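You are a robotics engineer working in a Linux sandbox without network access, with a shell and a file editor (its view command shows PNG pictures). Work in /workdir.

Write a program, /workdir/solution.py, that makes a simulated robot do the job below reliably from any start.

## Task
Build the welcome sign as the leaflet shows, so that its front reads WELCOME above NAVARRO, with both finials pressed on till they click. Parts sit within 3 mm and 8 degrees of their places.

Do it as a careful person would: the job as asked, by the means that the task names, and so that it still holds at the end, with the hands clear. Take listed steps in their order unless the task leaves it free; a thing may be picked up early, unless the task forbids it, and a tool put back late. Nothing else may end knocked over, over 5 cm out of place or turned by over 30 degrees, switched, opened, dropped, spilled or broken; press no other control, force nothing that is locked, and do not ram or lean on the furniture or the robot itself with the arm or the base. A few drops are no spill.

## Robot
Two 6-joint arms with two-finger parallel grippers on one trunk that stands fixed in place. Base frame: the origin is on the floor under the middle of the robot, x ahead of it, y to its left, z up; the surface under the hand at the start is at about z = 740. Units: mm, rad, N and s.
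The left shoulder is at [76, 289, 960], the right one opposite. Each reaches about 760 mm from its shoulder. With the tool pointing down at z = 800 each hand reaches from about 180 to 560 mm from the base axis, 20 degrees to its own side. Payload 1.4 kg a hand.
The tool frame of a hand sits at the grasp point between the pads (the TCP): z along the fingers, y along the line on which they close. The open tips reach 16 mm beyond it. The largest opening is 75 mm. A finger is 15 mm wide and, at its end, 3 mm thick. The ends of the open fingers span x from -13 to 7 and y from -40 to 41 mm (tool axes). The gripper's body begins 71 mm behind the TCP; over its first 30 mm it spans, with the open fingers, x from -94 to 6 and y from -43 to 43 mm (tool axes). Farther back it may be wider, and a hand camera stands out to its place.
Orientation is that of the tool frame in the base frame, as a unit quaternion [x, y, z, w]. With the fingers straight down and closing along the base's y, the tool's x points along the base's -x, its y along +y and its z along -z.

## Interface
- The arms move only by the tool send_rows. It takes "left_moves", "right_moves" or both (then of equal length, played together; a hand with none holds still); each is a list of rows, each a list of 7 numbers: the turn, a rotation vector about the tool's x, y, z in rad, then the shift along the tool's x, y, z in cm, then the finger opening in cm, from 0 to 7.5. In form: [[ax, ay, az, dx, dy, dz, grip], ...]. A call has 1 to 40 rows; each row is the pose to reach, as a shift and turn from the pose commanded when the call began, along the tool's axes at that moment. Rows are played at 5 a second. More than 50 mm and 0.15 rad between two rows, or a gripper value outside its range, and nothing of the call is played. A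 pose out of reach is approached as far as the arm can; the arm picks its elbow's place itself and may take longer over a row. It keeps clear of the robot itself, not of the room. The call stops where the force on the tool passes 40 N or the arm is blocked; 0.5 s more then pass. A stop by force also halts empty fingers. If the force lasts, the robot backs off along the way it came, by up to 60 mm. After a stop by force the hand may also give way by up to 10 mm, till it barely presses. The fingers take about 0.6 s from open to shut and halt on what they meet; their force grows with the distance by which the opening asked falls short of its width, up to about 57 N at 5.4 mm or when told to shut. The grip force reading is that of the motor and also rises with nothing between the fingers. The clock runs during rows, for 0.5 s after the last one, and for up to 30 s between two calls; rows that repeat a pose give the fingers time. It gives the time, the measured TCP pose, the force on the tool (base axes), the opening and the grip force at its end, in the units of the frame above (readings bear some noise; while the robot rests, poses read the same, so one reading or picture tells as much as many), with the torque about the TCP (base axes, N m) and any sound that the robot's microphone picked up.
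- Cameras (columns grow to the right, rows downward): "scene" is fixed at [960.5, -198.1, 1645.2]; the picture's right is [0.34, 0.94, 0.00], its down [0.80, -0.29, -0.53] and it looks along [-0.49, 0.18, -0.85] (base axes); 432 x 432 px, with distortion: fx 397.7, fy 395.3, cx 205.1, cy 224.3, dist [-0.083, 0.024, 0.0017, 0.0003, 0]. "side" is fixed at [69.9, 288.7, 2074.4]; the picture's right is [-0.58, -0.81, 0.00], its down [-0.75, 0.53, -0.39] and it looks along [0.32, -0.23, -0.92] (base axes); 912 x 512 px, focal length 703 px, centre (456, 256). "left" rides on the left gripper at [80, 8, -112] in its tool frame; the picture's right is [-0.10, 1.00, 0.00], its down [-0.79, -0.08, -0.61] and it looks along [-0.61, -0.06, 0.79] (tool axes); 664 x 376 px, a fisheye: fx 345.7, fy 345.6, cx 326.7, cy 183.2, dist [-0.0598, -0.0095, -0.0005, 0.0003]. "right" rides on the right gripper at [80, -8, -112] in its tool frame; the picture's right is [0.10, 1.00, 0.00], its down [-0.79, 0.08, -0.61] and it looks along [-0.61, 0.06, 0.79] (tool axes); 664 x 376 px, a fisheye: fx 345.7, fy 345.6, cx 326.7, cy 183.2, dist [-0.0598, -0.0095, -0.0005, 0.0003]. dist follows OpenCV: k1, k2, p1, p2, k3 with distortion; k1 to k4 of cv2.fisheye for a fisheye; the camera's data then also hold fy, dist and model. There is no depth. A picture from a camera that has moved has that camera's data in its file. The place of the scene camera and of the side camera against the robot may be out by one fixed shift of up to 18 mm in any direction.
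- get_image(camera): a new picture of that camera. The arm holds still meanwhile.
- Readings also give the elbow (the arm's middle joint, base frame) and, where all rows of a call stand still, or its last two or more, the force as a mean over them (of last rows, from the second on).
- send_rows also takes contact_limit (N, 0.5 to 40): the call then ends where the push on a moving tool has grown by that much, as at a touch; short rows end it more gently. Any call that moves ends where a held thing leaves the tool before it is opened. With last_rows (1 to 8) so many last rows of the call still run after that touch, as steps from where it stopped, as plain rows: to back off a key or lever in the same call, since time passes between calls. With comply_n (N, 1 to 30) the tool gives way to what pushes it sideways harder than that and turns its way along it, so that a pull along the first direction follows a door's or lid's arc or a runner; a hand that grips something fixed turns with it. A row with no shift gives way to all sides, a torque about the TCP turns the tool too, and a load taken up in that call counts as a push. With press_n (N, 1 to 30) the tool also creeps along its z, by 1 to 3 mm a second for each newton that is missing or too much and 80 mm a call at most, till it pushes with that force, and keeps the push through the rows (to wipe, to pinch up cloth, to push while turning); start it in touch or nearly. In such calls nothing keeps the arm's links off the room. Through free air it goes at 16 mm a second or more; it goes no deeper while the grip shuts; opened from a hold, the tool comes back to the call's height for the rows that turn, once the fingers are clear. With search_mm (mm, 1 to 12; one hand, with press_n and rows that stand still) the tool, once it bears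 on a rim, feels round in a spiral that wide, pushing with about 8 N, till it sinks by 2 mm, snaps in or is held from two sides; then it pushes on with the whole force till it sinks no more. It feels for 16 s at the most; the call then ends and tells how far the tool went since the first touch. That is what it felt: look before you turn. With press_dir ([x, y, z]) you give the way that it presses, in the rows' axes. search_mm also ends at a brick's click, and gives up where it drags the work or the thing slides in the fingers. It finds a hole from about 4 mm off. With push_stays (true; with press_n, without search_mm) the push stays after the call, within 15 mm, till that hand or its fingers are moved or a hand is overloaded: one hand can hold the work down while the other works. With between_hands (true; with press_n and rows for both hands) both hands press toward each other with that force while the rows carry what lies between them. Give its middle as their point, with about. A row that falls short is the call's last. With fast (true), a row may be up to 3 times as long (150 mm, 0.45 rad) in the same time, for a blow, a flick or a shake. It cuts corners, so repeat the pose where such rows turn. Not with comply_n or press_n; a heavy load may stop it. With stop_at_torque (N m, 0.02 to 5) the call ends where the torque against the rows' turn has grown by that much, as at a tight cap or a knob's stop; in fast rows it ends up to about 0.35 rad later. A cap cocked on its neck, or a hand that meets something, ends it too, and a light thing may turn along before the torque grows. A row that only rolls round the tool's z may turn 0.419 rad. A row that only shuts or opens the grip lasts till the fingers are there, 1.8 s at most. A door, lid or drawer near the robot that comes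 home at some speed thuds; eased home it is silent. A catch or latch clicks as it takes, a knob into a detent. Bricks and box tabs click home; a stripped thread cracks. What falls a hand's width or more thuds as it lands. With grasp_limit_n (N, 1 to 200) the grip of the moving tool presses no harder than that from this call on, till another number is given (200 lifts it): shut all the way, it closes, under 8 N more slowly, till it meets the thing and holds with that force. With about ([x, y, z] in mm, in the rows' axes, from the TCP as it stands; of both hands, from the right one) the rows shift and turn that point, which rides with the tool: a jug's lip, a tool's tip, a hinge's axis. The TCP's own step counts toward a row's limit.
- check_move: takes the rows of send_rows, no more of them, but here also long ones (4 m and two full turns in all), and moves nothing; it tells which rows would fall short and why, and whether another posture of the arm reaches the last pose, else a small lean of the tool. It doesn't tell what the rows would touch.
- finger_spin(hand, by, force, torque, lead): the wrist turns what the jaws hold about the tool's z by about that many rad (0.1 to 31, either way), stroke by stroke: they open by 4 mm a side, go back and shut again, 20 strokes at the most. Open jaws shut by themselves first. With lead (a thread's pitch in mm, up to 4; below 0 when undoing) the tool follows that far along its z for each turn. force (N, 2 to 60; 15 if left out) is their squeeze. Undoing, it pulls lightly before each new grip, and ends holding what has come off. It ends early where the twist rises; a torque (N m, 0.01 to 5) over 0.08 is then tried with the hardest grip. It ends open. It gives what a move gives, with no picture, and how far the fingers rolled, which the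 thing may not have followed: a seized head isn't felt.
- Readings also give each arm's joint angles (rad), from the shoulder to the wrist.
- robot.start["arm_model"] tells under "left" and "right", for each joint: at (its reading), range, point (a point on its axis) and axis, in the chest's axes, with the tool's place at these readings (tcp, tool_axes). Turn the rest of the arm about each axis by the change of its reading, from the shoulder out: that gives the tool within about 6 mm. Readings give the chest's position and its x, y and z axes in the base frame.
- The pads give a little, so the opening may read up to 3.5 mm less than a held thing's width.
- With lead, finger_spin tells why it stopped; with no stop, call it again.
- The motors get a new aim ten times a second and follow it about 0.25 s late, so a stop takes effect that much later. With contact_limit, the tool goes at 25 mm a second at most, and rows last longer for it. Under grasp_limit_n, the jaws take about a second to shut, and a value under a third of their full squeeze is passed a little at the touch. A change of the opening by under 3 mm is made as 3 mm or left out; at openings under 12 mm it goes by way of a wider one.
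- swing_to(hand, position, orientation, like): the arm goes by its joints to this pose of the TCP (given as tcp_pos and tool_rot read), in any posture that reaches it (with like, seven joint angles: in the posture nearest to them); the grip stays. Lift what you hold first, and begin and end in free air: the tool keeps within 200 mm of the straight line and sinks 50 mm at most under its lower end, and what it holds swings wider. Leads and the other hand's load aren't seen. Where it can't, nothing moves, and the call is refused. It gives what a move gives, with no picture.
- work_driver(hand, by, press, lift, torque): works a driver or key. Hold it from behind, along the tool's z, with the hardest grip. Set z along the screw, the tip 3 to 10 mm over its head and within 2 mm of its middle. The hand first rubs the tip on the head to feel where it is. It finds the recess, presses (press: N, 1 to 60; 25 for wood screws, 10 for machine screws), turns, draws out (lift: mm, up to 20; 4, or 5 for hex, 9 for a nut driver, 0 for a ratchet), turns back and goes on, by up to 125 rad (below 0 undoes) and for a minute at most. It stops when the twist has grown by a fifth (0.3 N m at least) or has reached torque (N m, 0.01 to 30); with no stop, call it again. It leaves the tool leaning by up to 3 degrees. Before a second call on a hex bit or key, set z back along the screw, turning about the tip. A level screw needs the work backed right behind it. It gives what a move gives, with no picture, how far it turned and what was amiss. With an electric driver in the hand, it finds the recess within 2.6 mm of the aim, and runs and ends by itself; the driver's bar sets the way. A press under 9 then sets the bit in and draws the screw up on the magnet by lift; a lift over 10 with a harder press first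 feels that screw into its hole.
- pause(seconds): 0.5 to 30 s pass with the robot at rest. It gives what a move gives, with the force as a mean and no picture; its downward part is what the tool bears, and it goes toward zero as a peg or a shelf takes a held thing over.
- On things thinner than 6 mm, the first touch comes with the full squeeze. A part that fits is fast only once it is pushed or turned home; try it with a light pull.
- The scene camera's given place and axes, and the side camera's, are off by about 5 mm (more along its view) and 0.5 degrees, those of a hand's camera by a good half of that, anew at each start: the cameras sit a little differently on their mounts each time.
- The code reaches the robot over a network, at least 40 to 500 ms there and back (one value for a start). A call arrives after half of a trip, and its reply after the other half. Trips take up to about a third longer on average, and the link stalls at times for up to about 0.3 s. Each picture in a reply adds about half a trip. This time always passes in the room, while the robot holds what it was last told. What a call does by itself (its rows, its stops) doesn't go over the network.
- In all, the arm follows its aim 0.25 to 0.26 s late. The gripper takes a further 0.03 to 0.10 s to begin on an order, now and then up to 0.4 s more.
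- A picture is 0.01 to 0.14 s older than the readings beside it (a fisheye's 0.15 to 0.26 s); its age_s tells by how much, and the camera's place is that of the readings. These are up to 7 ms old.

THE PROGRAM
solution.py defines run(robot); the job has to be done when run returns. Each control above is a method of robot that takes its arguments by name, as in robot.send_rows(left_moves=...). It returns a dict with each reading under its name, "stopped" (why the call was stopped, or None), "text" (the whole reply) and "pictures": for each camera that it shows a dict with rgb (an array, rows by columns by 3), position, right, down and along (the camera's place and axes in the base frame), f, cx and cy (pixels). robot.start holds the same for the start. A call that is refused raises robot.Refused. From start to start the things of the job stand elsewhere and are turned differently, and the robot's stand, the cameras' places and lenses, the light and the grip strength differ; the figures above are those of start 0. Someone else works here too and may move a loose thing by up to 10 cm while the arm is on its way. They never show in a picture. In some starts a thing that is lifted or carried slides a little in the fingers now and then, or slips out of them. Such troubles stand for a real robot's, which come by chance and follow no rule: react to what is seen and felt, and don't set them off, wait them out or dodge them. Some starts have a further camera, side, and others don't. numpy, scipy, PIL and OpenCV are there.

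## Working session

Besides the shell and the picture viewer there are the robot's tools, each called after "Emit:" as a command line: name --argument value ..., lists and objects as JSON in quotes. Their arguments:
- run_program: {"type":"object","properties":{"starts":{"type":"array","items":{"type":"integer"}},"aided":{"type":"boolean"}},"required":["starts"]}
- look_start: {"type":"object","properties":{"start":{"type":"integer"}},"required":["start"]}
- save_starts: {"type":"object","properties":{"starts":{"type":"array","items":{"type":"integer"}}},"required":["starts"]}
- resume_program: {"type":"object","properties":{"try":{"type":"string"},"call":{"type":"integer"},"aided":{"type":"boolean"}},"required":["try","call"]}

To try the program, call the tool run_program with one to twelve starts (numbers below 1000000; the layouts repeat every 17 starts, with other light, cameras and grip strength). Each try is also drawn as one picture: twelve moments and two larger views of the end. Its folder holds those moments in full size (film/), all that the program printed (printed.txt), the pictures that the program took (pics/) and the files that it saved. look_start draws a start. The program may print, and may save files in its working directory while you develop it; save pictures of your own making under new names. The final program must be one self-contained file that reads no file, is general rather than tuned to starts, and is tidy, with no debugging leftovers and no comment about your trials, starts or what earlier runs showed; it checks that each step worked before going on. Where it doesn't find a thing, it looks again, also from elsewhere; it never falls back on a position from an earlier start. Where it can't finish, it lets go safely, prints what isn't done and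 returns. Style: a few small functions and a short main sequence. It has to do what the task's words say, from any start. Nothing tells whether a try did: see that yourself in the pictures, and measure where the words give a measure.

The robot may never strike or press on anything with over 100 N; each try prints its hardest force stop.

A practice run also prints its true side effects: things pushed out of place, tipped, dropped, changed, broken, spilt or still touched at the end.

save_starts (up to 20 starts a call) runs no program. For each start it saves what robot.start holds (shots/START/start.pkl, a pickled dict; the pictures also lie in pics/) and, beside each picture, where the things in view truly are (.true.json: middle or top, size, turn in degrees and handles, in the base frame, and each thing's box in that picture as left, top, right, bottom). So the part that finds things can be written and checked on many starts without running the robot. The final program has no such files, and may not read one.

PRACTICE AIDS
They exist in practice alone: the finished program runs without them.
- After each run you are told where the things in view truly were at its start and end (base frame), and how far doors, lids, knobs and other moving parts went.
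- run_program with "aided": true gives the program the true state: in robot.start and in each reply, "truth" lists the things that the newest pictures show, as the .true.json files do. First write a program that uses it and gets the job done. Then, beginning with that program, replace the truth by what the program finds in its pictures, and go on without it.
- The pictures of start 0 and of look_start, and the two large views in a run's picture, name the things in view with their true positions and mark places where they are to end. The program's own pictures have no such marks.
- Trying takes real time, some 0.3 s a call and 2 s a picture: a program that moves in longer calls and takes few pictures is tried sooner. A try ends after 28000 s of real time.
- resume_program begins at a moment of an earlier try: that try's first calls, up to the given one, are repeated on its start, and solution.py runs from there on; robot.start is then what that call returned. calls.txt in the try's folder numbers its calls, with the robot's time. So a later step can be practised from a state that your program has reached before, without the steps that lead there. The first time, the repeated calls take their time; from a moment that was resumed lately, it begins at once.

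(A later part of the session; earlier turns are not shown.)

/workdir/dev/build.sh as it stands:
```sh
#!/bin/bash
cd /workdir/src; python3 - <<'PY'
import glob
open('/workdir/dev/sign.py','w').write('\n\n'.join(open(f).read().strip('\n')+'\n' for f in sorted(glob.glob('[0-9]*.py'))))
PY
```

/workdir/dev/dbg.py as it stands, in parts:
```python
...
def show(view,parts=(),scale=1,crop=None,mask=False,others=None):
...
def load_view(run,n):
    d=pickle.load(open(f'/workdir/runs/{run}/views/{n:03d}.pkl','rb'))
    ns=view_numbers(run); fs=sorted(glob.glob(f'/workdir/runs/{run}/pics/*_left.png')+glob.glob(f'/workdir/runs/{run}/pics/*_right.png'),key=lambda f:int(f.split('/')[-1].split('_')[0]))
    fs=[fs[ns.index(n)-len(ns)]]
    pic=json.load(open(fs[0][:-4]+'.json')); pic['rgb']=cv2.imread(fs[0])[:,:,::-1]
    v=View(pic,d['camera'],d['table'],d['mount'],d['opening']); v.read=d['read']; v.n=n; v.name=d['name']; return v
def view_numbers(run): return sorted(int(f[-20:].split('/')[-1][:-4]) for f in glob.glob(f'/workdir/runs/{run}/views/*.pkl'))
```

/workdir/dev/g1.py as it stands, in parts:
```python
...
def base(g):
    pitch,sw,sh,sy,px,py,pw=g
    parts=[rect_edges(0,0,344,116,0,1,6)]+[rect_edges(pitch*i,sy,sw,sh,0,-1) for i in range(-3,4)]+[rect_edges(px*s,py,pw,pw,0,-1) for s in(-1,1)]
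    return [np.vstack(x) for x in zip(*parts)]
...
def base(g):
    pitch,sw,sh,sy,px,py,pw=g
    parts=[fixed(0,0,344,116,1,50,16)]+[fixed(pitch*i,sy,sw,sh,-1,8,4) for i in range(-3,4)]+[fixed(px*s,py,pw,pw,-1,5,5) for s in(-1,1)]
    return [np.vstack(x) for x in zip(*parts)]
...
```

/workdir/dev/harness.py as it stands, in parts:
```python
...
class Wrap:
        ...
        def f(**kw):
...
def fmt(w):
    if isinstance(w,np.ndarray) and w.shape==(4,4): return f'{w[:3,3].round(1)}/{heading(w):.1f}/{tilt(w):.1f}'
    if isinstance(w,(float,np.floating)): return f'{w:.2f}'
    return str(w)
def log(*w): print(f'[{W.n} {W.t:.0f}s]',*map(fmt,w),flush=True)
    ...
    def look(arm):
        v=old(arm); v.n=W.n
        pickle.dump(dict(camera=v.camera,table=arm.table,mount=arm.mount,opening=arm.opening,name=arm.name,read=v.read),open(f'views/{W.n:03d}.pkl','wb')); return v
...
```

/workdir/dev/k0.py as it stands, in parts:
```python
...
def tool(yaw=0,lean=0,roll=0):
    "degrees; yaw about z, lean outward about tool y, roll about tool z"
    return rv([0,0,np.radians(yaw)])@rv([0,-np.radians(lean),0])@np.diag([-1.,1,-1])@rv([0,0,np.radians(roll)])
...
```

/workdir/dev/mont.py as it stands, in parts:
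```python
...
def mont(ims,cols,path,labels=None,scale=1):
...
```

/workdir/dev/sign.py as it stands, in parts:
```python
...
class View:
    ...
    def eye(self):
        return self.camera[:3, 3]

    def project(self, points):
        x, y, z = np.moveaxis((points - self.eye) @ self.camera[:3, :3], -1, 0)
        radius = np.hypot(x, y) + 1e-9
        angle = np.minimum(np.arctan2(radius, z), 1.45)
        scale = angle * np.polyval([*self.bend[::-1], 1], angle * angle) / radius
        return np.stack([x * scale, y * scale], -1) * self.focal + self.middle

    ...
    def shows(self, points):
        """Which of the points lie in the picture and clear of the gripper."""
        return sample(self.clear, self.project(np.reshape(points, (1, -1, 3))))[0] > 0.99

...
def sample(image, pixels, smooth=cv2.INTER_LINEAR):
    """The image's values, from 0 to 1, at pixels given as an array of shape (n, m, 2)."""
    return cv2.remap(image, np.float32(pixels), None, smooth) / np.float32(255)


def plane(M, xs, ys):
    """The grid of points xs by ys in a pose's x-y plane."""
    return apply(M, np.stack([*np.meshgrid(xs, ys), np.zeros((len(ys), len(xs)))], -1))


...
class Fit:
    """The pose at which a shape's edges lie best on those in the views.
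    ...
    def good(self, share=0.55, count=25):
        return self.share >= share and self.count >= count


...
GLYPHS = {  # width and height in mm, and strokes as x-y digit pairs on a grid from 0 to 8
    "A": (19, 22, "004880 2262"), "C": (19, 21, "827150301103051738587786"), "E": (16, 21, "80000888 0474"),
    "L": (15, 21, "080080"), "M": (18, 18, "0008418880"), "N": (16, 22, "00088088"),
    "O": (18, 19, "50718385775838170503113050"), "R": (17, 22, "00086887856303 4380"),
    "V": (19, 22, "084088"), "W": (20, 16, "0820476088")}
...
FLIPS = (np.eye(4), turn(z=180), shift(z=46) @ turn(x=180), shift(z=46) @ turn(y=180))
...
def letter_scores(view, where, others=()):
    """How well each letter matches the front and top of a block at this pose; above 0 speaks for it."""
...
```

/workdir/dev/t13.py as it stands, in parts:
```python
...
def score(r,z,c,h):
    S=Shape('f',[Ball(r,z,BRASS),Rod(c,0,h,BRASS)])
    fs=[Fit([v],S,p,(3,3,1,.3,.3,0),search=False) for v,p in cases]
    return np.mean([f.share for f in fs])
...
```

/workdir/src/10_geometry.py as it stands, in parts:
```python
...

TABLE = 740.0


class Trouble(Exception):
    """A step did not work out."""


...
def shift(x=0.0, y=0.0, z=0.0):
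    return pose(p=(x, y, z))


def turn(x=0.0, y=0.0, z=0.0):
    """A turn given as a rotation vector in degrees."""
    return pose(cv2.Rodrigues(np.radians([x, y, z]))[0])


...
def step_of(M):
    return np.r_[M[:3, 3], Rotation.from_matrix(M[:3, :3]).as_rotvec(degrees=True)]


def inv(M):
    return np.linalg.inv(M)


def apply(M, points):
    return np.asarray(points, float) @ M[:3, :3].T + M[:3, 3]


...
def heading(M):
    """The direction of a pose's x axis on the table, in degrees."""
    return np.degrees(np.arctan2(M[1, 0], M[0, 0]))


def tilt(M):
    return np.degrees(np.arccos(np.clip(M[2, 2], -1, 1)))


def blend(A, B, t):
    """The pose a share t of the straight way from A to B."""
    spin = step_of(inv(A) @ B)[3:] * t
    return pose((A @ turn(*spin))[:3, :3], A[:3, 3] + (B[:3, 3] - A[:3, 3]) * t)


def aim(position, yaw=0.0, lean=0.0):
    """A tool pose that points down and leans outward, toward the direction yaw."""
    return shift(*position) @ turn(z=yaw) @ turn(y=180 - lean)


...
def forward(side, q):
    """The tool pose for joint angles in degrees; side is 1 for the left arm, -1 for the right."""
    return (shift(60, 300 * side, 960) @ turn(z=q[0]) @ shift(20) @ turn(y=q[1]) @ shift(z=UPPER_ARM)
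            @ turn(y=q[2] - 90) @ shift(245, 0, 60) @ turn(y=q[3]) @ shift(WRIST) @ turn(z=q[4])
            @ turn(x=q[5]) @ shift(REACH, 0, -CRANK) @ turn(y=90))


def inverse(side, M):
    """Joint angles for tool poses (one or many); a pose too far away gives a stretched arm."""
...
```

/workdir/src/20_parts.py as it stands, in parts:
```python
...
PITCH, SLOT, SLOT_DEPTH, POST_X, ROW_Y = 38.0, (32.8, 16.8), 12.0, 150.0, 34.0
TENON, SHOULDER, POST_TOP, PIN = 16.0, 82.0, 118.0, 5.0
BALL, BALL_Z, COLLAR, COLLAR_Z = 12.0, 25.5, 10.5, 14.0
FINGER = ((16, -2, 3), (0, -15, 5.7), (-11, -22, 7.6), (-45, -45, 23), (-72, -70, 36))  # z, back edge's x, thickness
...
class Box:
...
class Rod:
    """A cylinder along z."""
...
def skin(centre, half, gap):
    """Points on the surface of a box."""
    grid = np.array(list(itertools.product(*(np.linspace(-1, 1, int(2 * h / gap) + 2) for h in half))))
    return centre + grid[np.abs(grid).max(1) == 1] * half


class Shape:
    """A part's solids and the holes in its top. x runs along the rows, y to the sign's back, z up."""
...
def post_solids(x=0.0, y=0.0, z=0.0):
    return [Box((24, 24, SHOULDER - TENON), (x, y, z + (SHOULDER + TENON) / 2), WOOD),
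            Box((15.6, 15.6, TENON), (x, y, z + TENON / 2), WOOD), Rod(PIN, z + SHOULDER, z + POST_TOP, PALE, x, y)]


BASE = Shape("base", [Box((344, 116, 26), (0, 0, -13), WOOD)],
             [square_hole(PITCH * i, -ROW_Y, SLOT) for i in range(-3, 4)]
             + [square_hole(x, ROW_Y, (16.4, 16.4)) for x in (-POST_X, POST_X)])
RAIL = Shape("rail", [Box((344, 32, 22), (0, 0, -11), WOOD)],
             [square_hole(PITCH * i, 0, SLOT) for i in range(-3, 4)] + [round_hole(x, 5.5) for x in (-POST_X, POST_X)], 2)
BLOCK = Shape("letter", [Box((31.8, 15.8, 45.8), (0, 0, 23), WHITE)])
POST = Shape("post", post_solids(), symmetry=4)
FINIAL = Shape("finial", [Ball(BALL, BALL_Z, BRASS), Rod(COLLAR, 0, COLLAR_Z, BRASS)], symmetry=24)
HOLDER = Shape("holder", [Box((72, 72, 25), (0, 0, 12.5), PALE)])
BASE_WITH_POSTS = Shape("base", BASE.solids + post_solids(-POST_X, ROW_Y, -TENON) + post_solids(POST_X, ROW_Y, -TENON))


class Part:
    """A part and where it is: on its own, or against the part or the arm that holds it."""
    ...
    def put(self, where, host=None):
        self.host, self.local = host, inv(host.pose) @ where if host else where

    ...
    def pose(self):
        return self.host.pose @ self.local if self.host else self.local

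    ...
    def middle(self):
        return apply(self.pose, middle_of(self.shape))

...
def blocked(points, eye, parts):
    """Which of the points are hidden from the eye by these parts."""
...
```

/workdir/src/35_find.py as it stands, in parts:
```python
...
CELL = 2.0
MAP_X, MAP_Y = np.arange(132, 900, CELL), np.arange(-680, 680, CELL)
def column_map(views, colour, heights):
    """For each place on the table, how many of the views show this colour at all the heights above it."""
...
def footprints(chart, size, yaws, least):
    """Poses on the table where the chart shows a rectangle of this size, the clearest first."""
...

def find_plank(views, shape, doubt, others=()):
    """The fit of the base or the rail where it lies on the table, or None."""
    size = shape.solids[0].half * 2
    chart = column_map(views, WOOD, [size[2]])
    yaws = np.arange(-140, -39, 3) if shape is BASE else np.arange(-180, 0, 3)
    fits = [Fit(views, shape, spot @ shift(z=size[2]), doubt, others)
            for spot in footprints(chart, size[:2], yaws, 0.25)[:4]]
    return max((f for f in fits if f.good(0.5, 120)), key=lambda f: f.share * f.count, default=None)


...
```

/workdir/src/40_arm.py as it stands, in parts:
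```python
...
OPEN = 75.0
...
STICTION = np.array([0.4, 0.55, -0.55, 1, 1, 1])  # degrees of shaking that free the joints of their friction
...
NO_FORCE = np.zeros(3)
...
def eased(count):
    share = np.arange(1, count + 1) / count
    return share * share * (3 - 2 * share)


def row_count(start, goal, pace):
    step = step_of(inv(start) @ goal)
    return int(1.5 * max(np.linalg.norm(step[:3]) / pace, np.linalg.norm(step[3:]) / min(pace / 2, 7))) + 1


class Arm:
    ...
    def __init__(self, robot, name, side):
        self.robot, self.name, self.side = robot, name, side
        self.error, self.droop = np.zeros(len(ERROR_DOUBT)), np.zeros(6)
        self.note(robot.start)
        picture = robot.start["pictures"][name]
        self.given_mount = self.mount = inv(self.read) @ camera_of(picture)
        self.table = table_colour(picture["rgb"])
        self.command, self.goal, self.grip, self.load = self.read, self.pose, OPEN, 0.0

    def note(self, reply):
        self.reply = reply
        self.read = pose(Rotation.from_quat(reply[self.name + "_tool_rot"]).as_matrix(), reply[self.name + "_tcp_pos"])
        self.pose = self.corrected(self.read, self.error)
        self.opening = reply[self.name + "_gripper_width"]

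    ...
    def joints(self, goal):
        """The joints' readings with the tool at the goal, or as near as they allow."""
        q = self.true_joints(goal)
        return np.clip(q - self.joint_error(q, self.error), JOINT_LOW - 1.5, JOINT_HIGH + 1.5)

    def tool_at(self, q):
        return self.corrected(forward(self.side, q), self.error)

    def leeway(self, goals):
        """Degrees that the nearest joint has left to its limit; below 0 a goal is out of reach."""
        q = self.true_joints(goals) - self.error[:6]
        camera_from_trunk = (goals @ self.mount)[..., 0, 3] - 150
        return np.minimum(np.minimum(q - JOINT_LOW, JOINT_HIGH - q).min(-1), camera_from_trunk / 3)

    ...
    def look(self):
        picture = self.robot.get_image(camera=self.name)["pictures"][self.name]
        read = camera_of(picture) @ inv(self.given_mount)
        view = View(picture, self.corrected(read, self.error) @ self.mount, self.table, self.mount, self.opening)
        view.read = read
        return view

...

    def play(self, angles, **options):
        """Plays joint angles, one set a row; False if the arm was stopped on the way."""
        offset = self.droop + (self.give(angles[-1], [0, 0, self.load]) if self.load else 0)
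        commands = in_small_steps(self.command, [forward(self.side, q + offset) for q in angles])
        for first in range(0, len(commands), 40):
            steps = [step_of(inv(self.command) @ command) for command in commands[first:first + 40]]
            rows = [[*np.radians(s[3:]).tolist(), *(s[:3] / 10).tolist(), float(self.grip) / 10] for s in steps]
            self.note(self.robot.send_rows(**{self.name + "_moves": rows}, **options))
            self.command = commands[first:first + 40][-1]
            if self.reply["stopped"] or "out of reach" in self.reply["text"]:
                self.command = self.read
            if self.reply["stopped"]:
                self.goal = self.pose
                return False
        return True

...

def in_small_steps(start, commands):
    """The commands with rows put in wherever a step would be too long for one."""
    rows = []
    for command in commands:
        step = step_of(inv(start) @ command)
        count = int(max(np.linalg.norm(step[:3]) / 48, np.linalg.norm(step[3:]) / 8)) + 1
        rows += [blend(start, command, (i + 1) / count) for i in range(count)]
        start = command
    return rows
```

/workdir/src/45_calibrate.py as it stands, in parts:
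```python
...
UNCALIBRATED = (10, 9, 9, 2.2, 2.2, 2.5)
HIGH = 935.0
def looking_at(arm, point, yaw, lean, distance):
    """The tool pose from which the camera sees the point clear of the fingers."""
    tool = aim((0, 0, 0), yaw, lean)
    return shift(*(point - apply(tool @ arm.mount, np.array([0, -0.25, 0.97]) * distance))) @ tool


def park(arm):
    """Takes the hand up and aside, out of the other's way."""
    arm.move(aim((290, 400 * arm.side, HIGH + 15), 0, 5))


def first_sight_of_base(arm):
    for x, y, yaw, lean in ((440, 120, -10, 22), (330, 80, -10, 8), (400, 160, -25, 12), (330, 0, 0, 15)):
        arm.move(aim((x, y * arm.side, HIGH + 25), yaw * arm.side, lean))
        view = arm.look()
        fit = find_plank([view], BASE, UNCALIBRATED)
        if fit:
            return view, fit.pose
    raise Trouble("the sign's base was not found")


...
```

```bash
cd /workdir
python3 - <<'EOF'
p='/workdir/src/20_parts.py'; s=open(p).read()
s=s.replace('''HOLDER = Shape("holder", [Box((72, 72, 25), (0, 0, 12.5), PALE)])
''','''HOLDER = Shape("holder", [Box((134, 70, 26), (0, 0, 13), PALE)])
''')
s=s.replace('''post_solids(POST_X, ROW_Y, -TENON))
''','''post_solids(POST_X, ROW_Y, -TENON))
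RAIL_WITH_PINS = Shape("rail", RAIL.solids + [Rod(PIN, 0, PIN_END, PALE, x) for x in (-POST_X, POST_X)], RAIL.holes[:7])
''')
s=s.replace("TENON, SHOULDER, POST_TOP, PIN = 16.0, 82.0, 118.0, 5.0","TENON, SHOULDER, POST_TOP, PIN, PIN_END = 16.0, 82.0, 118.0, 5.0, 14.0")
s+='''

def distances(points, part):
    """How far each of the points lies outside a part."""
    local = apply(inv(part.pose), points)
    beyond = np.array([np.abs(local - solid.centre) - solid.half for solid in part.shape.solids])
    return (np.linalg.norm(np.maximum(beyond, 0), axis=-1) + np.minimum(beyond.max(-1), 0)).min(0)


def resting(shape, facing=np.eye(4)):
    """The pose of a part that rests on the origin, turned that way."""
    points = apply(facing, shape.points)
    return shift(*-(points.min(0) + points.max(0))[:2] / 2, -points[:, 2].min()) @ facing
'''
open(p,'w').write(s)

p='/workdir/src/10_geometry.py'; s=open(p).read()
s=s.replace('''TABLE = 740.0
''','''TABLE = 740.0
DICE = np.random.default_rng(0)
''')
s=s.replace('''def blend(A, B, t):''','''def level(M, z):
    """The pose set upright at a height."""
    return shift(*M[:2, 3], z) @ turn(z=heading(M))


def blend(A, B, t):''')
open(p,'w').write(s)

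p='/workdir/src/35_find.py'; s=open(p).read()
s=s[:s.index('def find_plank')]+'''def find_base(view, doubt, others=()):
    """The fit of the sign's base wherever the view shows it, or None."""
    spots = footprints(column_map([view], WOOD, [26]), (344, 116), np.arange(-140, -39, 3), 0.25)
    fits = [Fit([view], BASE, spot @ shift(z=26), doubt, others) for spot in spots[:4]]
    return max((f for f in fits if f.good(0.5, 120)), key=lambda f: f.share * f.count, default=None)


def best_views(views, shape, where):
    """The views that show most of a part at this pose, the best first."""
    points = apply(where, shape.points)
    shown = {view: view.shows(points).mean() for view in views}
    return sorted((view for view in views if shown[view] > 0.65),
                  key=lambda view: np.linalg.norm(view.eye - points.mean(0)) / shown[view] ** 4)


def read_block(fits):
    """The block that these fits show, turned so that its letter reads right, with each letter's score."""
    first = fits[0].pose
    turns = [min(FLIPS, key=lambda flip: np.linalg.norm(step_of(inv(first) @ fit.pose @ flip))) for fit in fits]
    scores = np.array([sum(letter_scores(fit.views[0], fit.pose @ t @ flip, fit.others) for fit, t in zip(fits, turns))
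                       for flip in FLIPS])
    best = scores.max(1).argmax()
    return Part(BLOCK, first @ FLIPS[best], scores[best])


def part_at(views, shape, guesses, others):
    """The part that the views show near one of the guesses, or None."""
    doubt = {RAIL: (5, 5, 2, 0.5, 0.5, 3), HOLDER: (5, 5, 2, 0.5, 0.5, 5)}.get(shape, (5, 5, 2, 0.8, 0.8, 10))
    fits = [Fit([view], shape, guess, doubt, others) for guess in guesses for view in best_views(views, shape, guess)[:3]]
    fits = sorted((fit for fit in fits if fit.good({POST: 0.72, FINIAL: 0.5}.get(shape, 0.58))), key=lambda fit: -fit.share)
    if fits:
        part = read_block(fits) if shape is BLOCK else Part(shape, fits[0].pose)
        return part if shape is not BLOCK or part.scores.max() > (0.15 if tilt(part.pose) < 45 else -0.05) else None


FORWARD, BACKWARD, SIDEWAYS = turn(x=90), turn(x=-90), turn(y=90)
LOOKS = (  # how parts stand or lie on the table: the colour and heights to look for, its outline, and its turns
    (RAIL, WOOD, [21], (344, 32), [np.eye(4)]), (HOLDER, PALE, [25], (134, 70), [np.eye(4)]),
    (BLOCK, WHITE, [10, 25, 40], (34, 20), [np.eye(4)]), (FINIAL, BRASS, [8, 29], (22, 22), [np.eye(4)]),
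    (POST, WOOD, [28, 54, 80], (26, 26), [turn(z=yaw) for yaw in (0, 30, 60)]),
    (BLOCK, WHITE, [4, 14], (32, 46), [FORWARD]), (BLOCK, WHITE, [6, 28], (46, 18), [SIDEWAYS]),
    (FINIAL, BRASS, [8, 16], (22, 36), [FORWARD, BACKWARD]), (POST, WOOD, [6, 20], (24, 82), [FORWARD, BACKWARD]))
STOCK = {RAIL: 1, HOLDER: 1, BLOCK: 14, POST: 2, FINIAL: 2}


def lacking(parts, shape):
    return sum(part.shape is shape for part in parts) < STOCK[shape]


def guesses_for(views, parts, area, shape, colour, heights, size, facings):
    """Groups of poses at which the views may show a part of this shape."""
    for holder in (part for part in parts if part.shape is HOLDER and shape is POST):
        yield from ([holder.pose @ shift(x, 0, 10)] for x in (-35, 35))
    chart = column_map(views, colour, heights) * area
    for plank in (part for part in parts if part.shape in (BASE, RAIL) and colour == WOOD):
        chart[distances(plane(shift(z=plank.middle[2]), MAP_X, MAP_Y), plank) < 3] = 0
    for spot in footprints(chart, size, np.arange(-180, 0, 3 if shape is RAIL else 10), 0.25)[:2 * STOCK[shape] + 4]:
        yield [spot @ resting(shape, facing) for facing in facings]


def find_parts(views, parts, area):
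    """Adds to the list of parts the lacking ones that the views show within an area of the table."""
    def vacant(part):
        return all(distances(part.middle, other) > 6 for other in parts)

    for shape, *look in LOOKS:
        for guesses in guesses_for(views, parts, area, shape, *look) if lacking(parts, shape) else ():
            if lacking(parts, shape) and vacant(Part(shape, guesses[0])):
                part = part_at(views, shape, guesses, list(parts))
                if part and vacant(part):
                    parts.append(part)
                    log("found", part, part.pose)


def gone(view, part, others):
    """Whether the view shows that a part is not where it is thought to be."""
    body = part.shape.solids[0]
    points = apply(part.pose, skin(body.centre, body.half * 0.6, 8))
    seen = view.shows(points) & ~blocked(points, view.eye, others)
    if seen.mean() < 0.7 or np.linalg.norm(part.middle - view.eye) > 330:
        return False
    return sample(view.colours[body.colour], view.project(points[None, seen])).mean() < 0.3
'''
open(p,'w').write(s)

p='/workdir/src/45_calibrate.py'; s=open(p).read()
s=s.replace("find_plank([view], BASE, UNCALIBRATED)","find_base(view, UNCALIBRATED)")
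s=s.replace('''def park(arm):
    """Takes the hand up and aside, out of the other's way."""
    arm.move(aim((290, 400 * arm.side, HIGH + 15), 0, 5))


''','')
s=s.replace("    park(arm)\n    return sights","    arm.move(arm.rest)\n    return sights").replace("        park(arm)\n","        arm.move(arm.rest)\n")
open(p,'w').write(s)

p='/workdir/src/40_arm.py'; s=open(p).read()
s=s.replace('''        self.command, self.goal, self.grip, self.load = self.read, self.pose, OPEN, 0.0
''','''        self.command, self.goal, self.grip, self.held = self.read, self.pose, OPEN, None
        self.rest = aim((280, 420 * side, 955), 0, 5)
''')
s=s.replace('''        view.read = read
        return view''','''        view.read, self.read, self.pose = read, read, view.tool
        return view''')
s=s[:s.index('    def play(self')]+'''    def play(self, angles):
        """Plays joint angles, one set a row."""
        commands = in_small_steps(self.command, [forward(self.side, q + self.droop) for q in angles])
        for first in range(0, len(commands), 40):
            steps = [step_of(inv(self.command) @ command) for command in commands[first:first + 40]]
            rows = [[*np.radians(s[3:]).tolist(), *(s[:3] / 10).tolist(), float(self.grip) / 10] for s in steps]
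            self.note(self.robot.send_rows(**{self.name + "_moves": rows}))
            self.command = commands[first:first + 40][-1]
            if self.reply["stopped"] or "out of reach" in self.reply["text"]:
                self.command = self.read
            if self.reply["stopped"]:
                self.goal = self.pose
                raise Trouble(self.reply["stopped"])

    def move(self, goal, pace=40.0):
        """Moves the tool along a straight line, by about pace mm a row at most."""
        angles = [self.joints(blend(self.goal, goal, share)) for share in eased(row_count(self.goal, goal, pace))]
        self.goal = goal
        self.play(angles + angles[-1:])

    def feel(self, *steps, lever=NO_FORCE, shake=0.7, calm=10):
        """Goes through steps of (goal, force, rows), shaking the joints so that friction bends neither way nor force."""
        angles, start, strain = [], self.goal, 0
        for goal, force, count in steps:
            give = self.give(self.joints(goal), force, lever)
            angles += [self.joints(blend(start, goal, t)) + strain + (give - strain) * t for t in np.arange(1, count + 1) / count]
            start, strain = goal, give
        sizes = np.r_[np.full(len(angles), shake), np.linspace(shake, 0, calm + 1)]
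        angles, self.goal = angles + angles[-1:] * (calm + 1), start
        self.play([q + STICTION * size * (-1) ** (i // 2) for i, (q, size) in enumerate(zip(angles, sizes))])

    def settle(self, goal):
        """Brings the tool to a goal in free air as exactly as can be, and learns how far the arm droops there."""
        for _ in range(3):
            self.feel((goal, NO_FORCE, row_count(self.goal, goal, 12)))
            log("   settled", goal[:3, 3] - self.pose[:3, 3], self.droop)
            self.droop = np.clip(self.droop + 0.75 * (self.joints(goal) - inverse(self.side, self.read)), -2.5, 2.5)
            if np.linalg.norm(goal[:3, 3] - self.pose[:3, 3]) < 2.5:
                return

    def set_grip(self, opening):
        self.grip = opening
        self.play([self.joints(self.goal)] * 4)


'''+s[s.index('def in_small_steps'):]
open(p,'w').write(s)
EOF
cat > src/50_scene.py <<'EOF'
# ---------------------------------------------------------------- the scene

ROWS = "NAVARRO", "WELCOME"


@functools.lru_cache(maxsize=None)
def hand_points(opening):
    """Points on the fingers and the gripper's body, in the tool frame."""
    z, back, thick = np.array(FINGER[::-1]).T
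    rings = [(x, side * (opening / 2 + y), at) for at in (16, 8, 0, -8, -16, -26, -38, -50, -62)
             for x in np.linspace(min(np.interp(at, z, back), -11), 6.5, 4)
             for y in (0, np.interp(at, z, thick)) for side in (-1, 1)]
    return np.vstack([rings, skin(np.array([-44, 0, -110]), np.array([53, 50, 41]), 18)])


CAMERA_POINTS = skin(np.array([0, 2, -9]), np.array([20, 19, 16]), 12)


def on_map(chart, points):
    """A map's values under the points."""
    return chart[np.clip(np.int32((points[..., 1] - MAP_Y[0]) / CELL), 0, len(MAP_Y) - 1),
                 np.clip(np.int32((points[..., 0] - MAP_X[0]) / CELL), 0, len(MAP_X) - 1)]


def depth_in(mask):
    """How far each place lies inside the mask, in mm; below 0 outside it."""
    inside, outside = (cv2.distanceTransform(np.uint8(m), cv2.DIST_L2, 5) for m in (mask, ~mask))
    return np.clip(inside - outside, -200, 200) * CELL


class Scene:
    """The arms, the table and the parts on it."""

    def __init__(self, arms, base):
        self.arms, self.base = arms, Part(BASE, base)
        self.parts, self.last_seen = [self.base], None
        self.from_edge = self.from_leaflet = None

    def chart(self, views):
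        """Maps the table's top, and the leaflet that stands on it."""
        green = cv2.morphologyEx(np.uint8(column_map(views, GREEN, [0]) > 0.5), cv2.MORPH_OPEN, np.ones((5, 5)))
        outline = max(cv2.findContours(green, cv2.RETR_EXTERNAL, cv2.CHAIN_APPROX_SIMPLE)[0], key=cv2.contourArea)
        table = cv2.fillConvexPoly(np.zeros_like(green), cv2.convexHull(outline), 1) > 0
        paper = table & (green == 0) & (cv2.blur(column_map(views, WHITE, [0]), (31, 31)) > 0.2)
        self.from_edge = depth_in(table)
        self.from_leaflet = -depth_in(cv2.morphologyEx(np.uint8(paper), cv2.MORPH_OPEN, np.ones((35, 35))) > 0)

    def all(self, shape):
        return [part for part in self.parts if part.shape is shape]

    def others(self, *parts):
        return [part for part in self.parts if part not in parts]

    def incomplete(self):
        return [shape.name for shape in STOCK if shape is not HOLDER and lacking(self.parts, shape)]

    def name_letters(self):
        """Shares out the sign's letters among the blocks so that their scores agree best."""
        blocks, letters = self.all(BLOCK), "".join(ROWS)
        scores = [[block.scores[list(GLYPHS).index(letter)] for letter in letters] for block in blocks]
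        for block, letter in zip(*linear_sum_assignment(np.reshape(scores, (-1, len(letters))), maximize=True)):
            blocks[block].letter = letters[letter]

    def forget(self, part):
        log("lost", part, part.pose)
        self.last_seen = part.middle
        for other in self.parts:
            if other.host is part:
                other.put(other.pose)
        self.parts.remove(part)

    def review(self, view):
        """Forgets the parts that are gone from their places."""
        for part in self.others(self.base):
            if not isinstance(part.host, Arm) and gone(view, part, self.others(part)):
                self.forget(part)

    def room(self, points, ignore=()):
        """How far the nearest of the points is from the table, the leaflet and the parts."""
        height = points[:, 2] - TABLE
        room = height.min()
        if self.from_leaflet is not None:
            room = min(room, (on_map(self.from_leaflet, points) + 0.25 * height).min())
        low, high = points.min(0) - 30, points.max(0) + 30
        for part in self.others(*ignore):
            reach = np.linalg.norm(part.shape.solids[0].half) + 40
            if (low - reach < part.middle).all() and (part.middle < high + reach).all():
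                room = min(room, distances(points, part).min())
        return room

    def room_for_hand(self, arm, tool, opening, ignore=()):
        points = np.vstack([hand_points(round(opening)), apply(arm.mount, CAMERA_POINTS)])
        if arm.held:
            points, ignore = np.vstack([points, apply(arm.held.local, arm.held.shape.points)]), (*ignore, arm.held)
        return self.room(apply(tool, points), ignore)


def way_over(arm, goal, height):
    """Joint angles, row by row, that take the tool up to a height, across, and down to the goal."""
    stops = [arm.goal, *(shift(z=max(height - M[2, 3], 0)) @ M for M in (arm.goal, goal)), goal]
    corners = np.array([arm.joints(stop) for stop in stops])
    lengths = [max(np.linalg.norm(a[:3, 3] - b[:3, 3]) / pace, np.abs(qa - qb).max() / 7) + 1e-3
               for a, b, qa, qb, pace in zip(stops, stops[1:], corners, corners[1:], (25, 42, 25))]
    along = eased(int(1.5 * sum(lengths)) + 1) * sum(lengths)
    return np.array([np.interp(along, np.cumsum([0] + lengths), joint) for joint in corners.T]).T


def travel(scene, arm, goal):
    """Takes the hand to a pose by the lowest way that clears everything, with the other hand at rest."""
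    for other in scene.arms:
        if other is not arm and goal is not arm.rest and other.goal is not other.rest:
            travel(scene, other, other.rest)
    opening = arm.opening if arm.held else max(arm.opening, arm.grip)
    ends = [(M[:3, 3], scene.room_for_hand(arm, M, opening) - 3) for M in (arm.goal, goal)]
    best = (-np.inf, None)
    for height in np.arange(min(arm.goal[2, 3], goal[2, 3]), 1060, 25):
        angles = way_over(arm, goal, height)
        tools = [arm.tool_at(q) for q in np.vstack([angles, (angles[1:] + angles[:-1]) / 2])]
        spare = min(scene.room_for_hand(arm, tool, opening)
                    - min(20, *(room + 0.4 * np.linalg.norm(tool[:3, 3] - end) for end, room in ends)) for tool in tools)
        best = max(best, (spare, angles), key=lambda option: option[0])
        if spare >= 0:
            break
    arm.goal = goal
    arm.play([*best[1], best[1][-1]])


def outlook(scene, arm, point, swerve=0.0):
    """A tool pose from which the camera looks down on a point as steeply as it can, or None."""
    yaw = np.degrees(np.arctan2(point[1] - 300 * arm.side, point[0] - 60)) + swerve
    for height, lean in itertools.product((HIGH - 20, HIGH + 20), range(-10, 45, 4)):
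        near, far = (looking_at(arm, point, yaw, lean, distance)[2, 3] for distance in (0, 1))
        goal = looking_at(arm, point, yaw, lean, (height - near) / (far - near))
        if arm.leeway(goal) > 5 and scene.room_for_hand(arm, goal, OPEN) > 20:
            return goal


def look_at(scene, arm, points, swerve=0.0):
    """Views of these points, with the fingers wide open."""
    views, arm.grip = [], OPEN
    for point in points:
        goal = outlook(scene, arm, np.array([max(point[0], 290), point[1], TABLE]), swerve * DICE.uniform(-1, 1))
        if goal is not None:
            travel(scene, arm, goal)
            views.append(arm.look())
    return views


def look_everywhere(scene, scatter):
    grid = np.array([(350, -190, 0), (350, -50, 0), (330, 130, 0), (210, 110, 0), (210, -50, 0), (210, -190, 0), (20, -120, 0)])
    return [view for arm in scene.arms for view in look_at(
        scene, arm, apply(scene.base.pose, (grid + DICE.uniform(-scatter, scatter, grid.shape)) * [-arm.side, 1, 0]), scatter / 2)]


def look_around(scene, point):
    arm = scene.arms[int(point[1] < 0)]
    return look_at(scene, arm, point + np.array([(0, 0, 0), (-50, 80, 0), (70, 0, 0), (-50, -80, 0)]), 20)


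def locate_base(scene, views):
    others = scene.others(scene.base)
    for view in best_views(views, BASE, scene.base.pose)[:3]:
        fit = Fit([view], BASE, scene.base.pose, (5, 5, 2, 0.4, 0.4, 2), others)
        fit = fit if fit.good(0.65, 120) else find_base(view, (5, 5, 2, 0.4, 0.4, 2), others)
        if fit and fit.good(0.65, 120):
            return scene.base.put(level(fit.pose, TABLE + 26))


def survey(scene):
    """Looks for the parts whose places are not known, until all are found."""
    for attempt in range(5):
        if not scene.incomplete():
            return scene.name_letters()
        near = attempt == 0 and scene.last_seen is not None
        views = look_around(scene, scene.last_seen) if near else look_everywhere(scene, 15 * attempt)
        if scene.from_edge is None:
            scene.chart(views)
        locate_base(scene, views)
        for view in views:
            scene.review(view)
        find_parts(views, scene.parts, np.float32((scene.from_edge > 0) & (scene.from_leaflet > -15)))
    if scene.incomplete():
        raise Stuck("could not find every " + " and ".join(scene.incomplete()))
    scene.name_letters()
EOF
python3 - <<'EOF'
p='/workdir/src/10_geometry.py'; s=open(p).read()
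s=s.replace('''    """A step did not work out."""
''','''    """A step did not work out, and is worth another try."""


class Stuck(Exception):
    """The job cannot be taken further."""
''')
open(p,'w').write(s)
EOF
dev/build.sh; cat > dev/t9.py <<'EOF'
from harness import *
import sys
ims=[]
for k in map(int,sys.argv[1:]):
    run=f'013_start{k}'
    n0,(arms,base)=pickle.load(open(f'/workdir/runs/{run}/cal.pkl','rb'))
    for a in arms: a.held=None; a.rest=aim((280, 420 * a.side, 955), 0, 5)
    views=[load_view(run,n) for n in view_numbers(run) if n>n0]
    t=time.time(); scene=Scene(arms,base); scene.chart(views); locate_base(scene,views)
    find_parts(views, scene.parts, np.float32((scene.from_edge > 0) & (scene.from_leaflet > -15))); scene.name_letters()
    bl=scene.all(BLOCK)
    print(k,len(views),f'{time.time()-t:.1f}s',scene.incomplete(),''.join(p.letter for p in bl),''.join(list(GLYPHS)[p.scores.argmax()] for p in bl))
    print('   ',*[f'{p} {fmt(p.pose)};' for p in scene.parts if p.shape is not BLOCK])
    print('    gone:',[(v.n,str(p)) for v in views for p in scene.parts if gone(v,p,scene.others(p))])
    pickle.dump(scene,open(f'/workdir/tmp/scene{k}.pkl','wb'))
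    pickle.dump(scene.parts,open(f'/workdir/tmp/parts{k}.pkl','wb'))
    ims.append(top_view(scene))
mont(ims,2,'/workdir/tmp/a.png',sys.argv[1:])
EOF
cat >> dev/dbg.py <<'EOF'
def top_view(scene,extra=()):
    im=np.zeros(scene.from_edge.shape+(3,),np.uint8); im[scene.from_edge>0]=(40,90,40); im[scene.from_leaflet<0]=(160,160,160)
    im=np.ascontiguousarray(im.transpose(1,0,2)[::-1,::-1])
    px=lambda P: np.int32(np.c_[len(MAP_Y)-1-(P[:,1]-MAP_Y[0])/CELL,len(MAP_X)-1-(P[:,0]-MAP_X[0])/CELL].round())
    for p in list(scene.parts)+list(extra):
        P=px(apply(p.pose,p.shape.points)); cv2.polylines(im,[cv2.convexHull(P)],True,(255,60,60) if p in extra else (255,255,255))
        if p.letter: cv2.putText(im,p.letter,tuple(int(c) for c in P.mean(0)+[-5,-6]),0,.45,(255,255,0))
    return im
import copyreg
def _shape(n): return getattr(sign,n)
copyreg.pickle(Shape,lambda s:(_shape,([k for k,v in vars(sign).items() if v is s][0],)))
EOF
cd dev && python3 t9.py 0 1 3 4 5 6
```

```text
0 14 5.6s [] VENORLEAOMACRW VENORLEAOMACRW
    base [572.3   5.2 766. ]/-96.8/0.0; rail [354.8 -36.4 760.5]/-82.6/0.2; holder [605.7 283.1 739.1]/-104.4/0.3; finial [ 661.1 -299.   740.1]/-90.0/0.0; finial [ 625.3 -255.3  740. ]/-89.5/0.2; post [617.9 321.3 748.1]/-104.9/0.7; post [603.4 250.1 745.1]/-103.1/0.8;
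    gone: []
1 14 9.0s [] CLAERONEMAWROV CLAERONEMAWROA
    base [531.9  40.6 766. ]/-99.4/0.0; rail [380.7  42.2 760.4]/-90.2/0.5; holder [609.8 381.2 747.2]/-91.7/0.6; finial [ 640.4 -322.1  740. ]/-90.0/0.1; finial [ 751.2 -169.4  740.7]/-130.0/0.0; post [610.5 413.4 756.4]/-85.9/0.6; post [624.4 347.2 742.3]/-90.5/0.3;
    gone: []
3 14 8.0s [] VOENAOLCWARMRE VOENAOLCWARMRA
    base [508.2 -50.1 766. ]/-94.0/0.0; rail [324.6 -95.4 760.1]/-102.5/0.2; holder [547.3 212.7 737.4]/-96.8/0.6; finial [ 643.  -344.   740.5]/-90.1/0.1; finial [ 656.2 -274.8  740.6]/-180.0/0.0; post [559.5 250.7 744.6]/-95.7/0.6; post [549.6 180.6 743.8]/-97.1/0.5;
    gone: []
4 12 7.2s [] VCONMRREAEAOWL VCONMRREAEAOAA
    base [428.2 -14.1 766. ]/-92.8/0.0; rail [299.2 -20.1 762.9]/-94.4/0.2; holder [582.5 309.5 745.1]/-86.7/0.6; finial [ 502.  -353.8  740.3]/-90.1/0.1; finial [ 544.4 -152.2  741. ]/-139.9/0.1; post [594.7 341.5 740.5]/-86.5/0.6; post [591.5 268.5 740.8]/-83.7/0.1;
    gone: []
5 14 6.6s [] AAONVOCWELERMR AAONVOCWELERMR
    base [562.3 111.9 766. ]/-92.1/0.0; rail [418.1  33.9 762.5]/-74.8/0.3; holder [767.1 372.3 746.7]/-62.6/0.5; finial [ 654.5 -242.7  740.2]/180.0/0.1; finial [630.  -98.5 739.7]/-89.9/0.1; post [750.  394.4 753.6]/-63.0/0.3; post [767.3 411.8 739.8]/-106.0/0.0;
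    gone: []
6 14 5.8s [] CLANAWOVRMOERE CLANAWOVRMOERE
    base [531.3 105.2 766. ]/-79.4/0.0; rail [362.1  15.  760.9]/-94.8/0.1; holder [700.8 367.5 748.9]/-65.6/0.6; finial [ 566.2 -226.3  740.4]/-90.0/0.1; finial [ 608.2 -160.4  739.3]/-159.6/0.2; post [688.2 399.  759.1]/-61.0/0.7; post [711.9 334.7 757.3]/-65.1/0.6;
    gone: []
```

View /workdir/tmp/a.png

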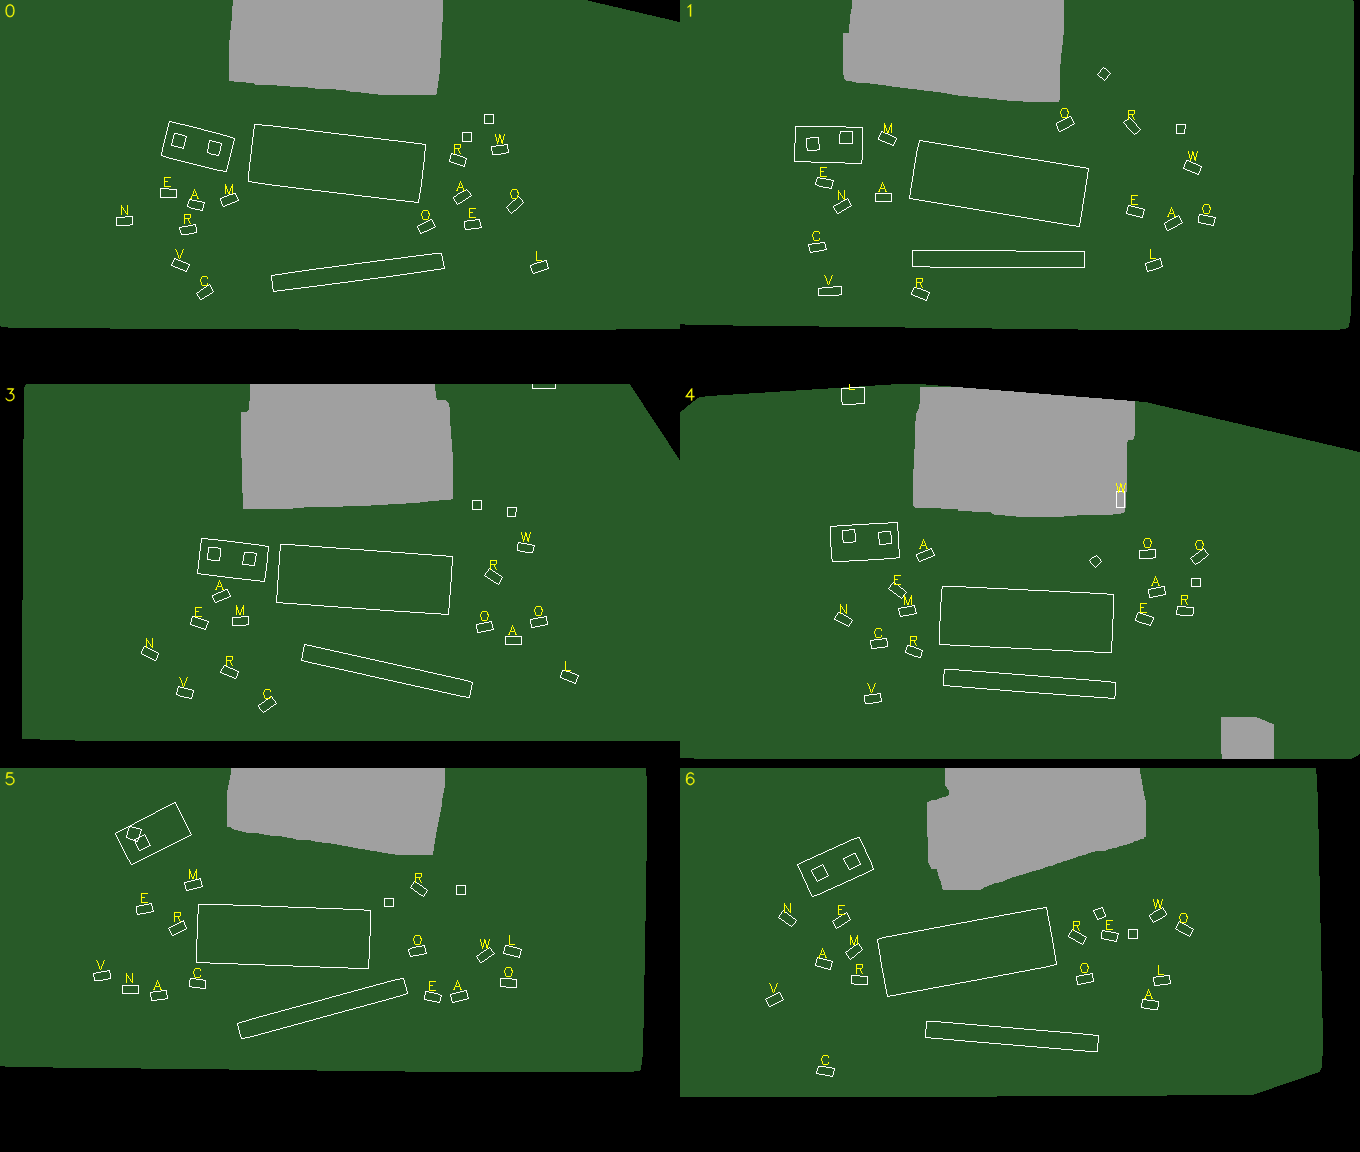

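```bash
cd /workdir/dev && cat > t14.py <<'EOF'
from harness import *
cases=[]
for k in (0,3,4,5,6):
    run=f'013_start{k}'; sc=pickle.load(open(f'/workdir/tmp/scene{k}.pkl','rb'))
    views=[load_view(run,n) for n in view_numbers(run) if n>48 and n<63]
    h=sc.all(HOLDER)[0]
    for v in best_views(views,HOLDER,h.pose)[:2]:
        f=Fit([v],HOLDER,level(h.pose,740),(8,8,.2,.1,.1,3),sc.all(POST)); cases.append((v,f.pose,sc.others(h)))
def score(size):
    S=Shape('f',[Box(size,(0,0,size[2]/2),PALE)])
    return np.mean([Fit([v],S,p,(3,3,.2,.1,.1,2),o).share for v,p,o in cases])
best=[134,70,26]
for it in range(2):
    for i,vals in enumerate(((126,130,134,138,140,144),(56,60,64,68,70,74),(20,22,24,25,26,28))):
        sc_=[score(best[:i]+[v]+best[i+1:]) for v in vals]; best[i]=vals[int(np.argmax(sc_))]; print(i,np.round(sc_,2),best)
S=Shape('f',[Box(best,(0,0,best[2]/2),PALE)])
ims=[]
for v,p,o in cases[::2]:
    f=Fit([v],S,p,(3,3,.2,.1,.1,2),o); H=Part(S,f.pose); ps=[H]+[Part(POST,f.pose@shift(x,0,9)) for x in (-35,35)]
    print(fmt(f.pose),round(f.share,2),[(round(g.share,2),step_of(inv(q.pose)@g.pose)[[0,1,2,5]]) for q in ps[1:] for g in [Fit([v],POST,q.pose,(3,3,1,.2,.2,3),[H])]])
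    ims.append(show(v,ps,2,(f.pose[:3,3]+[0,0,55],380,380)))
mont(ims,3,'/workdir/tmp/a.png')
EOF
python3 t14.py
```

```text
0 [0.64 0.64 0.64 0.69 0.69 0.6 ] [140, 70, 26]
1 [0.62 0.63 0.64 0.63 0.69 0.6 ] [140, 70, 26]
2 [0.57 0.83 0.9  0.73 0.69 0.66] [140, 70, 24]
0 [0.82 0.82 0.83 0.83 0.9  0.81] [140, 70, 24]
1 [0.84 0.85 0.85 0.82 0.9  0.79] [140, 70, 24]
2 [0.57 0.83 0.9  0.73 0.69 0.66] [140, 70, 24]
[610.3 287.4 740.1]/-104.6/0.0 0.84 [(np.float64(0.82), array([-0.8 ,  0.55, -0.46,  0.61])), (np.float64(0.86), array([-0.18, -0.17, -0.59,  0.74]))]
[552.1 218.  739.9]/-97.6/0.0 0.89 [(np.float64(0.74), array([ 0.23, -0.12, -0.49, -2.63])), (np.float64(0.69), array([-0.07, -0.62, -0.37, -0.16]))]
[592.7 306.6 740.1]/-86.3/0.0 0.97 [(np.float64(0.78), array([-0.08, -0.24, -0.81,  2.3 ])), (np.float64(1.0), array([ 0.15,  0.23,  0.02, -0.01]))]
[780.6 373.8 740.1]/-61.7/0.0 0.93 [(np.float64(0.91), array([ 0.42,  0.18, -0.08, -0.57])), (np.float64(0.88), array([ 0.87,  0.19,  0.06, -0.26]))]
[717.  375.9 740.1]/-65.8/0.0 0.97 [(np.float64(1.0), array([ 0.  , -0.17, -0.11,  1.9 ])), (np.float64(0.86), array([ 0.48,  0.28, -0.13, -0.68]))]
```

View /workdir/tmp/a.png

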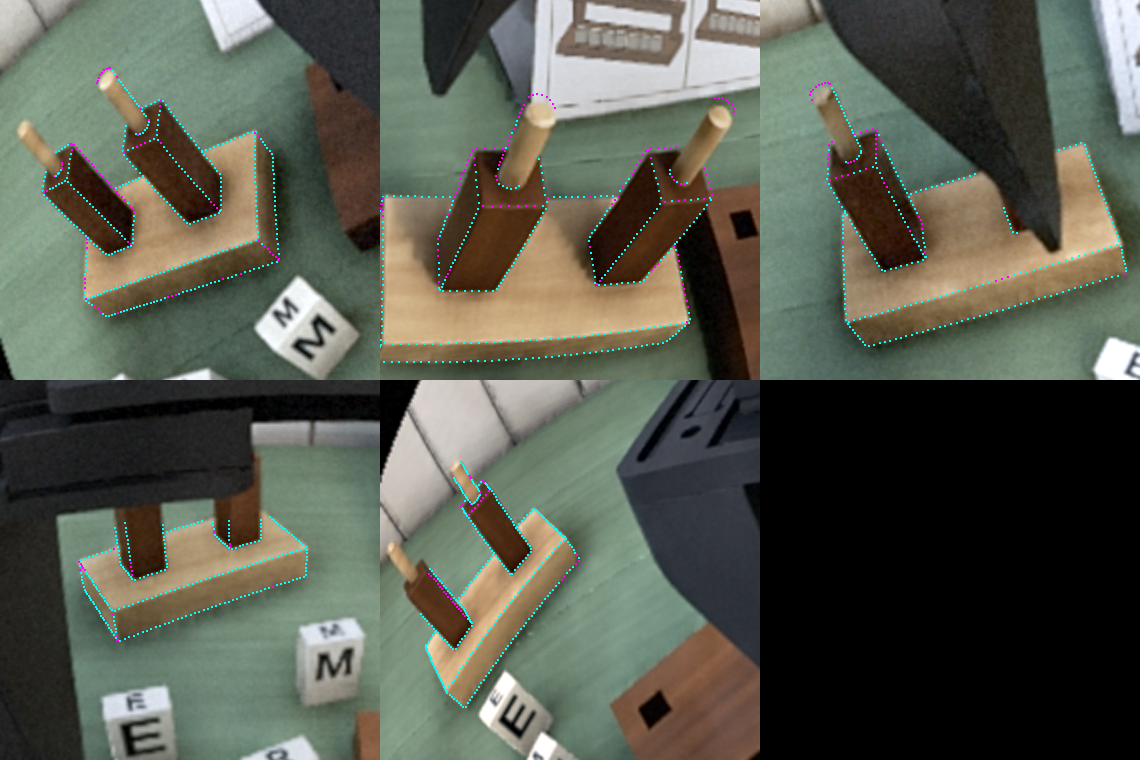

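```bash
cd /workdir/dev && python3 - <<'EOF'
import json,glob
d=json.load(open(sorted(glob.glob('/workdir/shots/4/pics/*scene*.true.json')+glob.glob('/workdir/shots/4/*scene*.true.json'))[0]))
print([x for x in (d if isinstance(d,list) else d.get('things',d)) if 'block' not in str(x)][:4])
EOF
sed -i 's/Box((134, 70, 26), (0, 0, 13), PALE)/Box((140, 70, 24), (0, 0, 12), PALE)/' ../src/20_parts.py; ./build.sh
cat > t15.py <<'EOF'
from harness import *
cases=[]
for k in (0,3,4,5,6):
    run=f'013_start{k}'; sc=pickle.load(open(f'/workdir/tmp/scene{k}.pkl','rb'))
    views=[load_view(run,n) for n in view_numbers(run) if n>48 and n<63]
    h=sc.all(HOLDER)[0]
    for v in best_views(views,HOLDER,h.pose)[:3]:
        f=Fit([v],HOLDER,level(h.pose,740),(8,8,.2,.1,.1,3),sc.all(POST))
        if f.share>.8: cases.append((v,f.pose))
def shape(w,b,t,r): return Shape('f',HOLDER.solids+[s for x in (-35,35) for s in (Box((w,w,b),(x,0,24+b/2),WOOD),Rod(r,24+b,24+t,PALE,x))])
def score(p): 
    S=shape(*p); return np.mean([Fit([v],S,P,(3,3,1,.3,.3,2),search=False).share for v,P in cases])
best=[24,66,102,5]
for it in range(2):
    for i,vals in enumerate(((23,23.5,24,24.5),(62,63,64,65,66,67),(97,98,99,100,101,102,103),(4.5,4.75,5,5.25))):
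        sc_=[score(best[:i]+[v]+best[i+1:]) for v in vals]; best[i]=vals[int(np.argmax(sc_))]; print(i,np.round(np.array(sc_)*100,1),best)
EOF
python3 t15.py
```

```text
[{'name': 'sign base', 'centre': [425.0, -18.0, 753.0], 'size': [344.0, 116.0, 26.0], 'yaw': -93.0, 'tilt': 0, 'foot_top_z': [740.0, 766.0], 'box': [153, 148, 219, 272]}, {'name': 'sign post', 'centre': [585.0, 338.0, 808.0], 'size': [24.0, 24.0, 118.0], 'yaw': -86.0, 'tilt': 0, 'foot_top_z': [749.0, 867.0], 'box': [181, 66, 193, 98]}, {'name': 'sign post', 'centre': [590.0, 268.0, 808.0], 'size': [24.0, 24.0, 118.0], 'yaw': -86.0, 'tilt': 0, 'foot_top_z': [749.0, 867.0], 'box': [196, 79, 207, 112]}, {'name': 'letter rail', 'centre': [297.0, -21.0, 751.0], 'size': [344.0, 32.0, 22.0], 'yaw': -94.0, 'tilt': 0, 'foot_top_z': [740.0, 762.0], 'box': [126, 175, 197, 292]}]
0 [88.4 88.8 86.  78.1] [23.5, 66, 102, 5]
1 [84.4 84.6 85.1 87.4 88.8 88.4] [23.5, 66, 102, 5]
2 [88.9 88.9 89.1 90.1 89.8 88.8 88.4] [23.5, 66, 100, 5]
3 [88.8 90.  90.1 89.2] [23.5, 66, 100, 5]
0 [89.3 90.1 87.  79.5] [23.5, 66, 100, 5]
1 [85.8 85.6 85.7 89.1 90.1 88.7] [23.5, 66, 100, 5]
2 [88.9 88.9 89.1 90.1 89.8 88.8 88.4] [23.5, 66, 100, 5]
3 [88.8 90.  90.1 89.2] [23.5, 66, 100, 5]
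```

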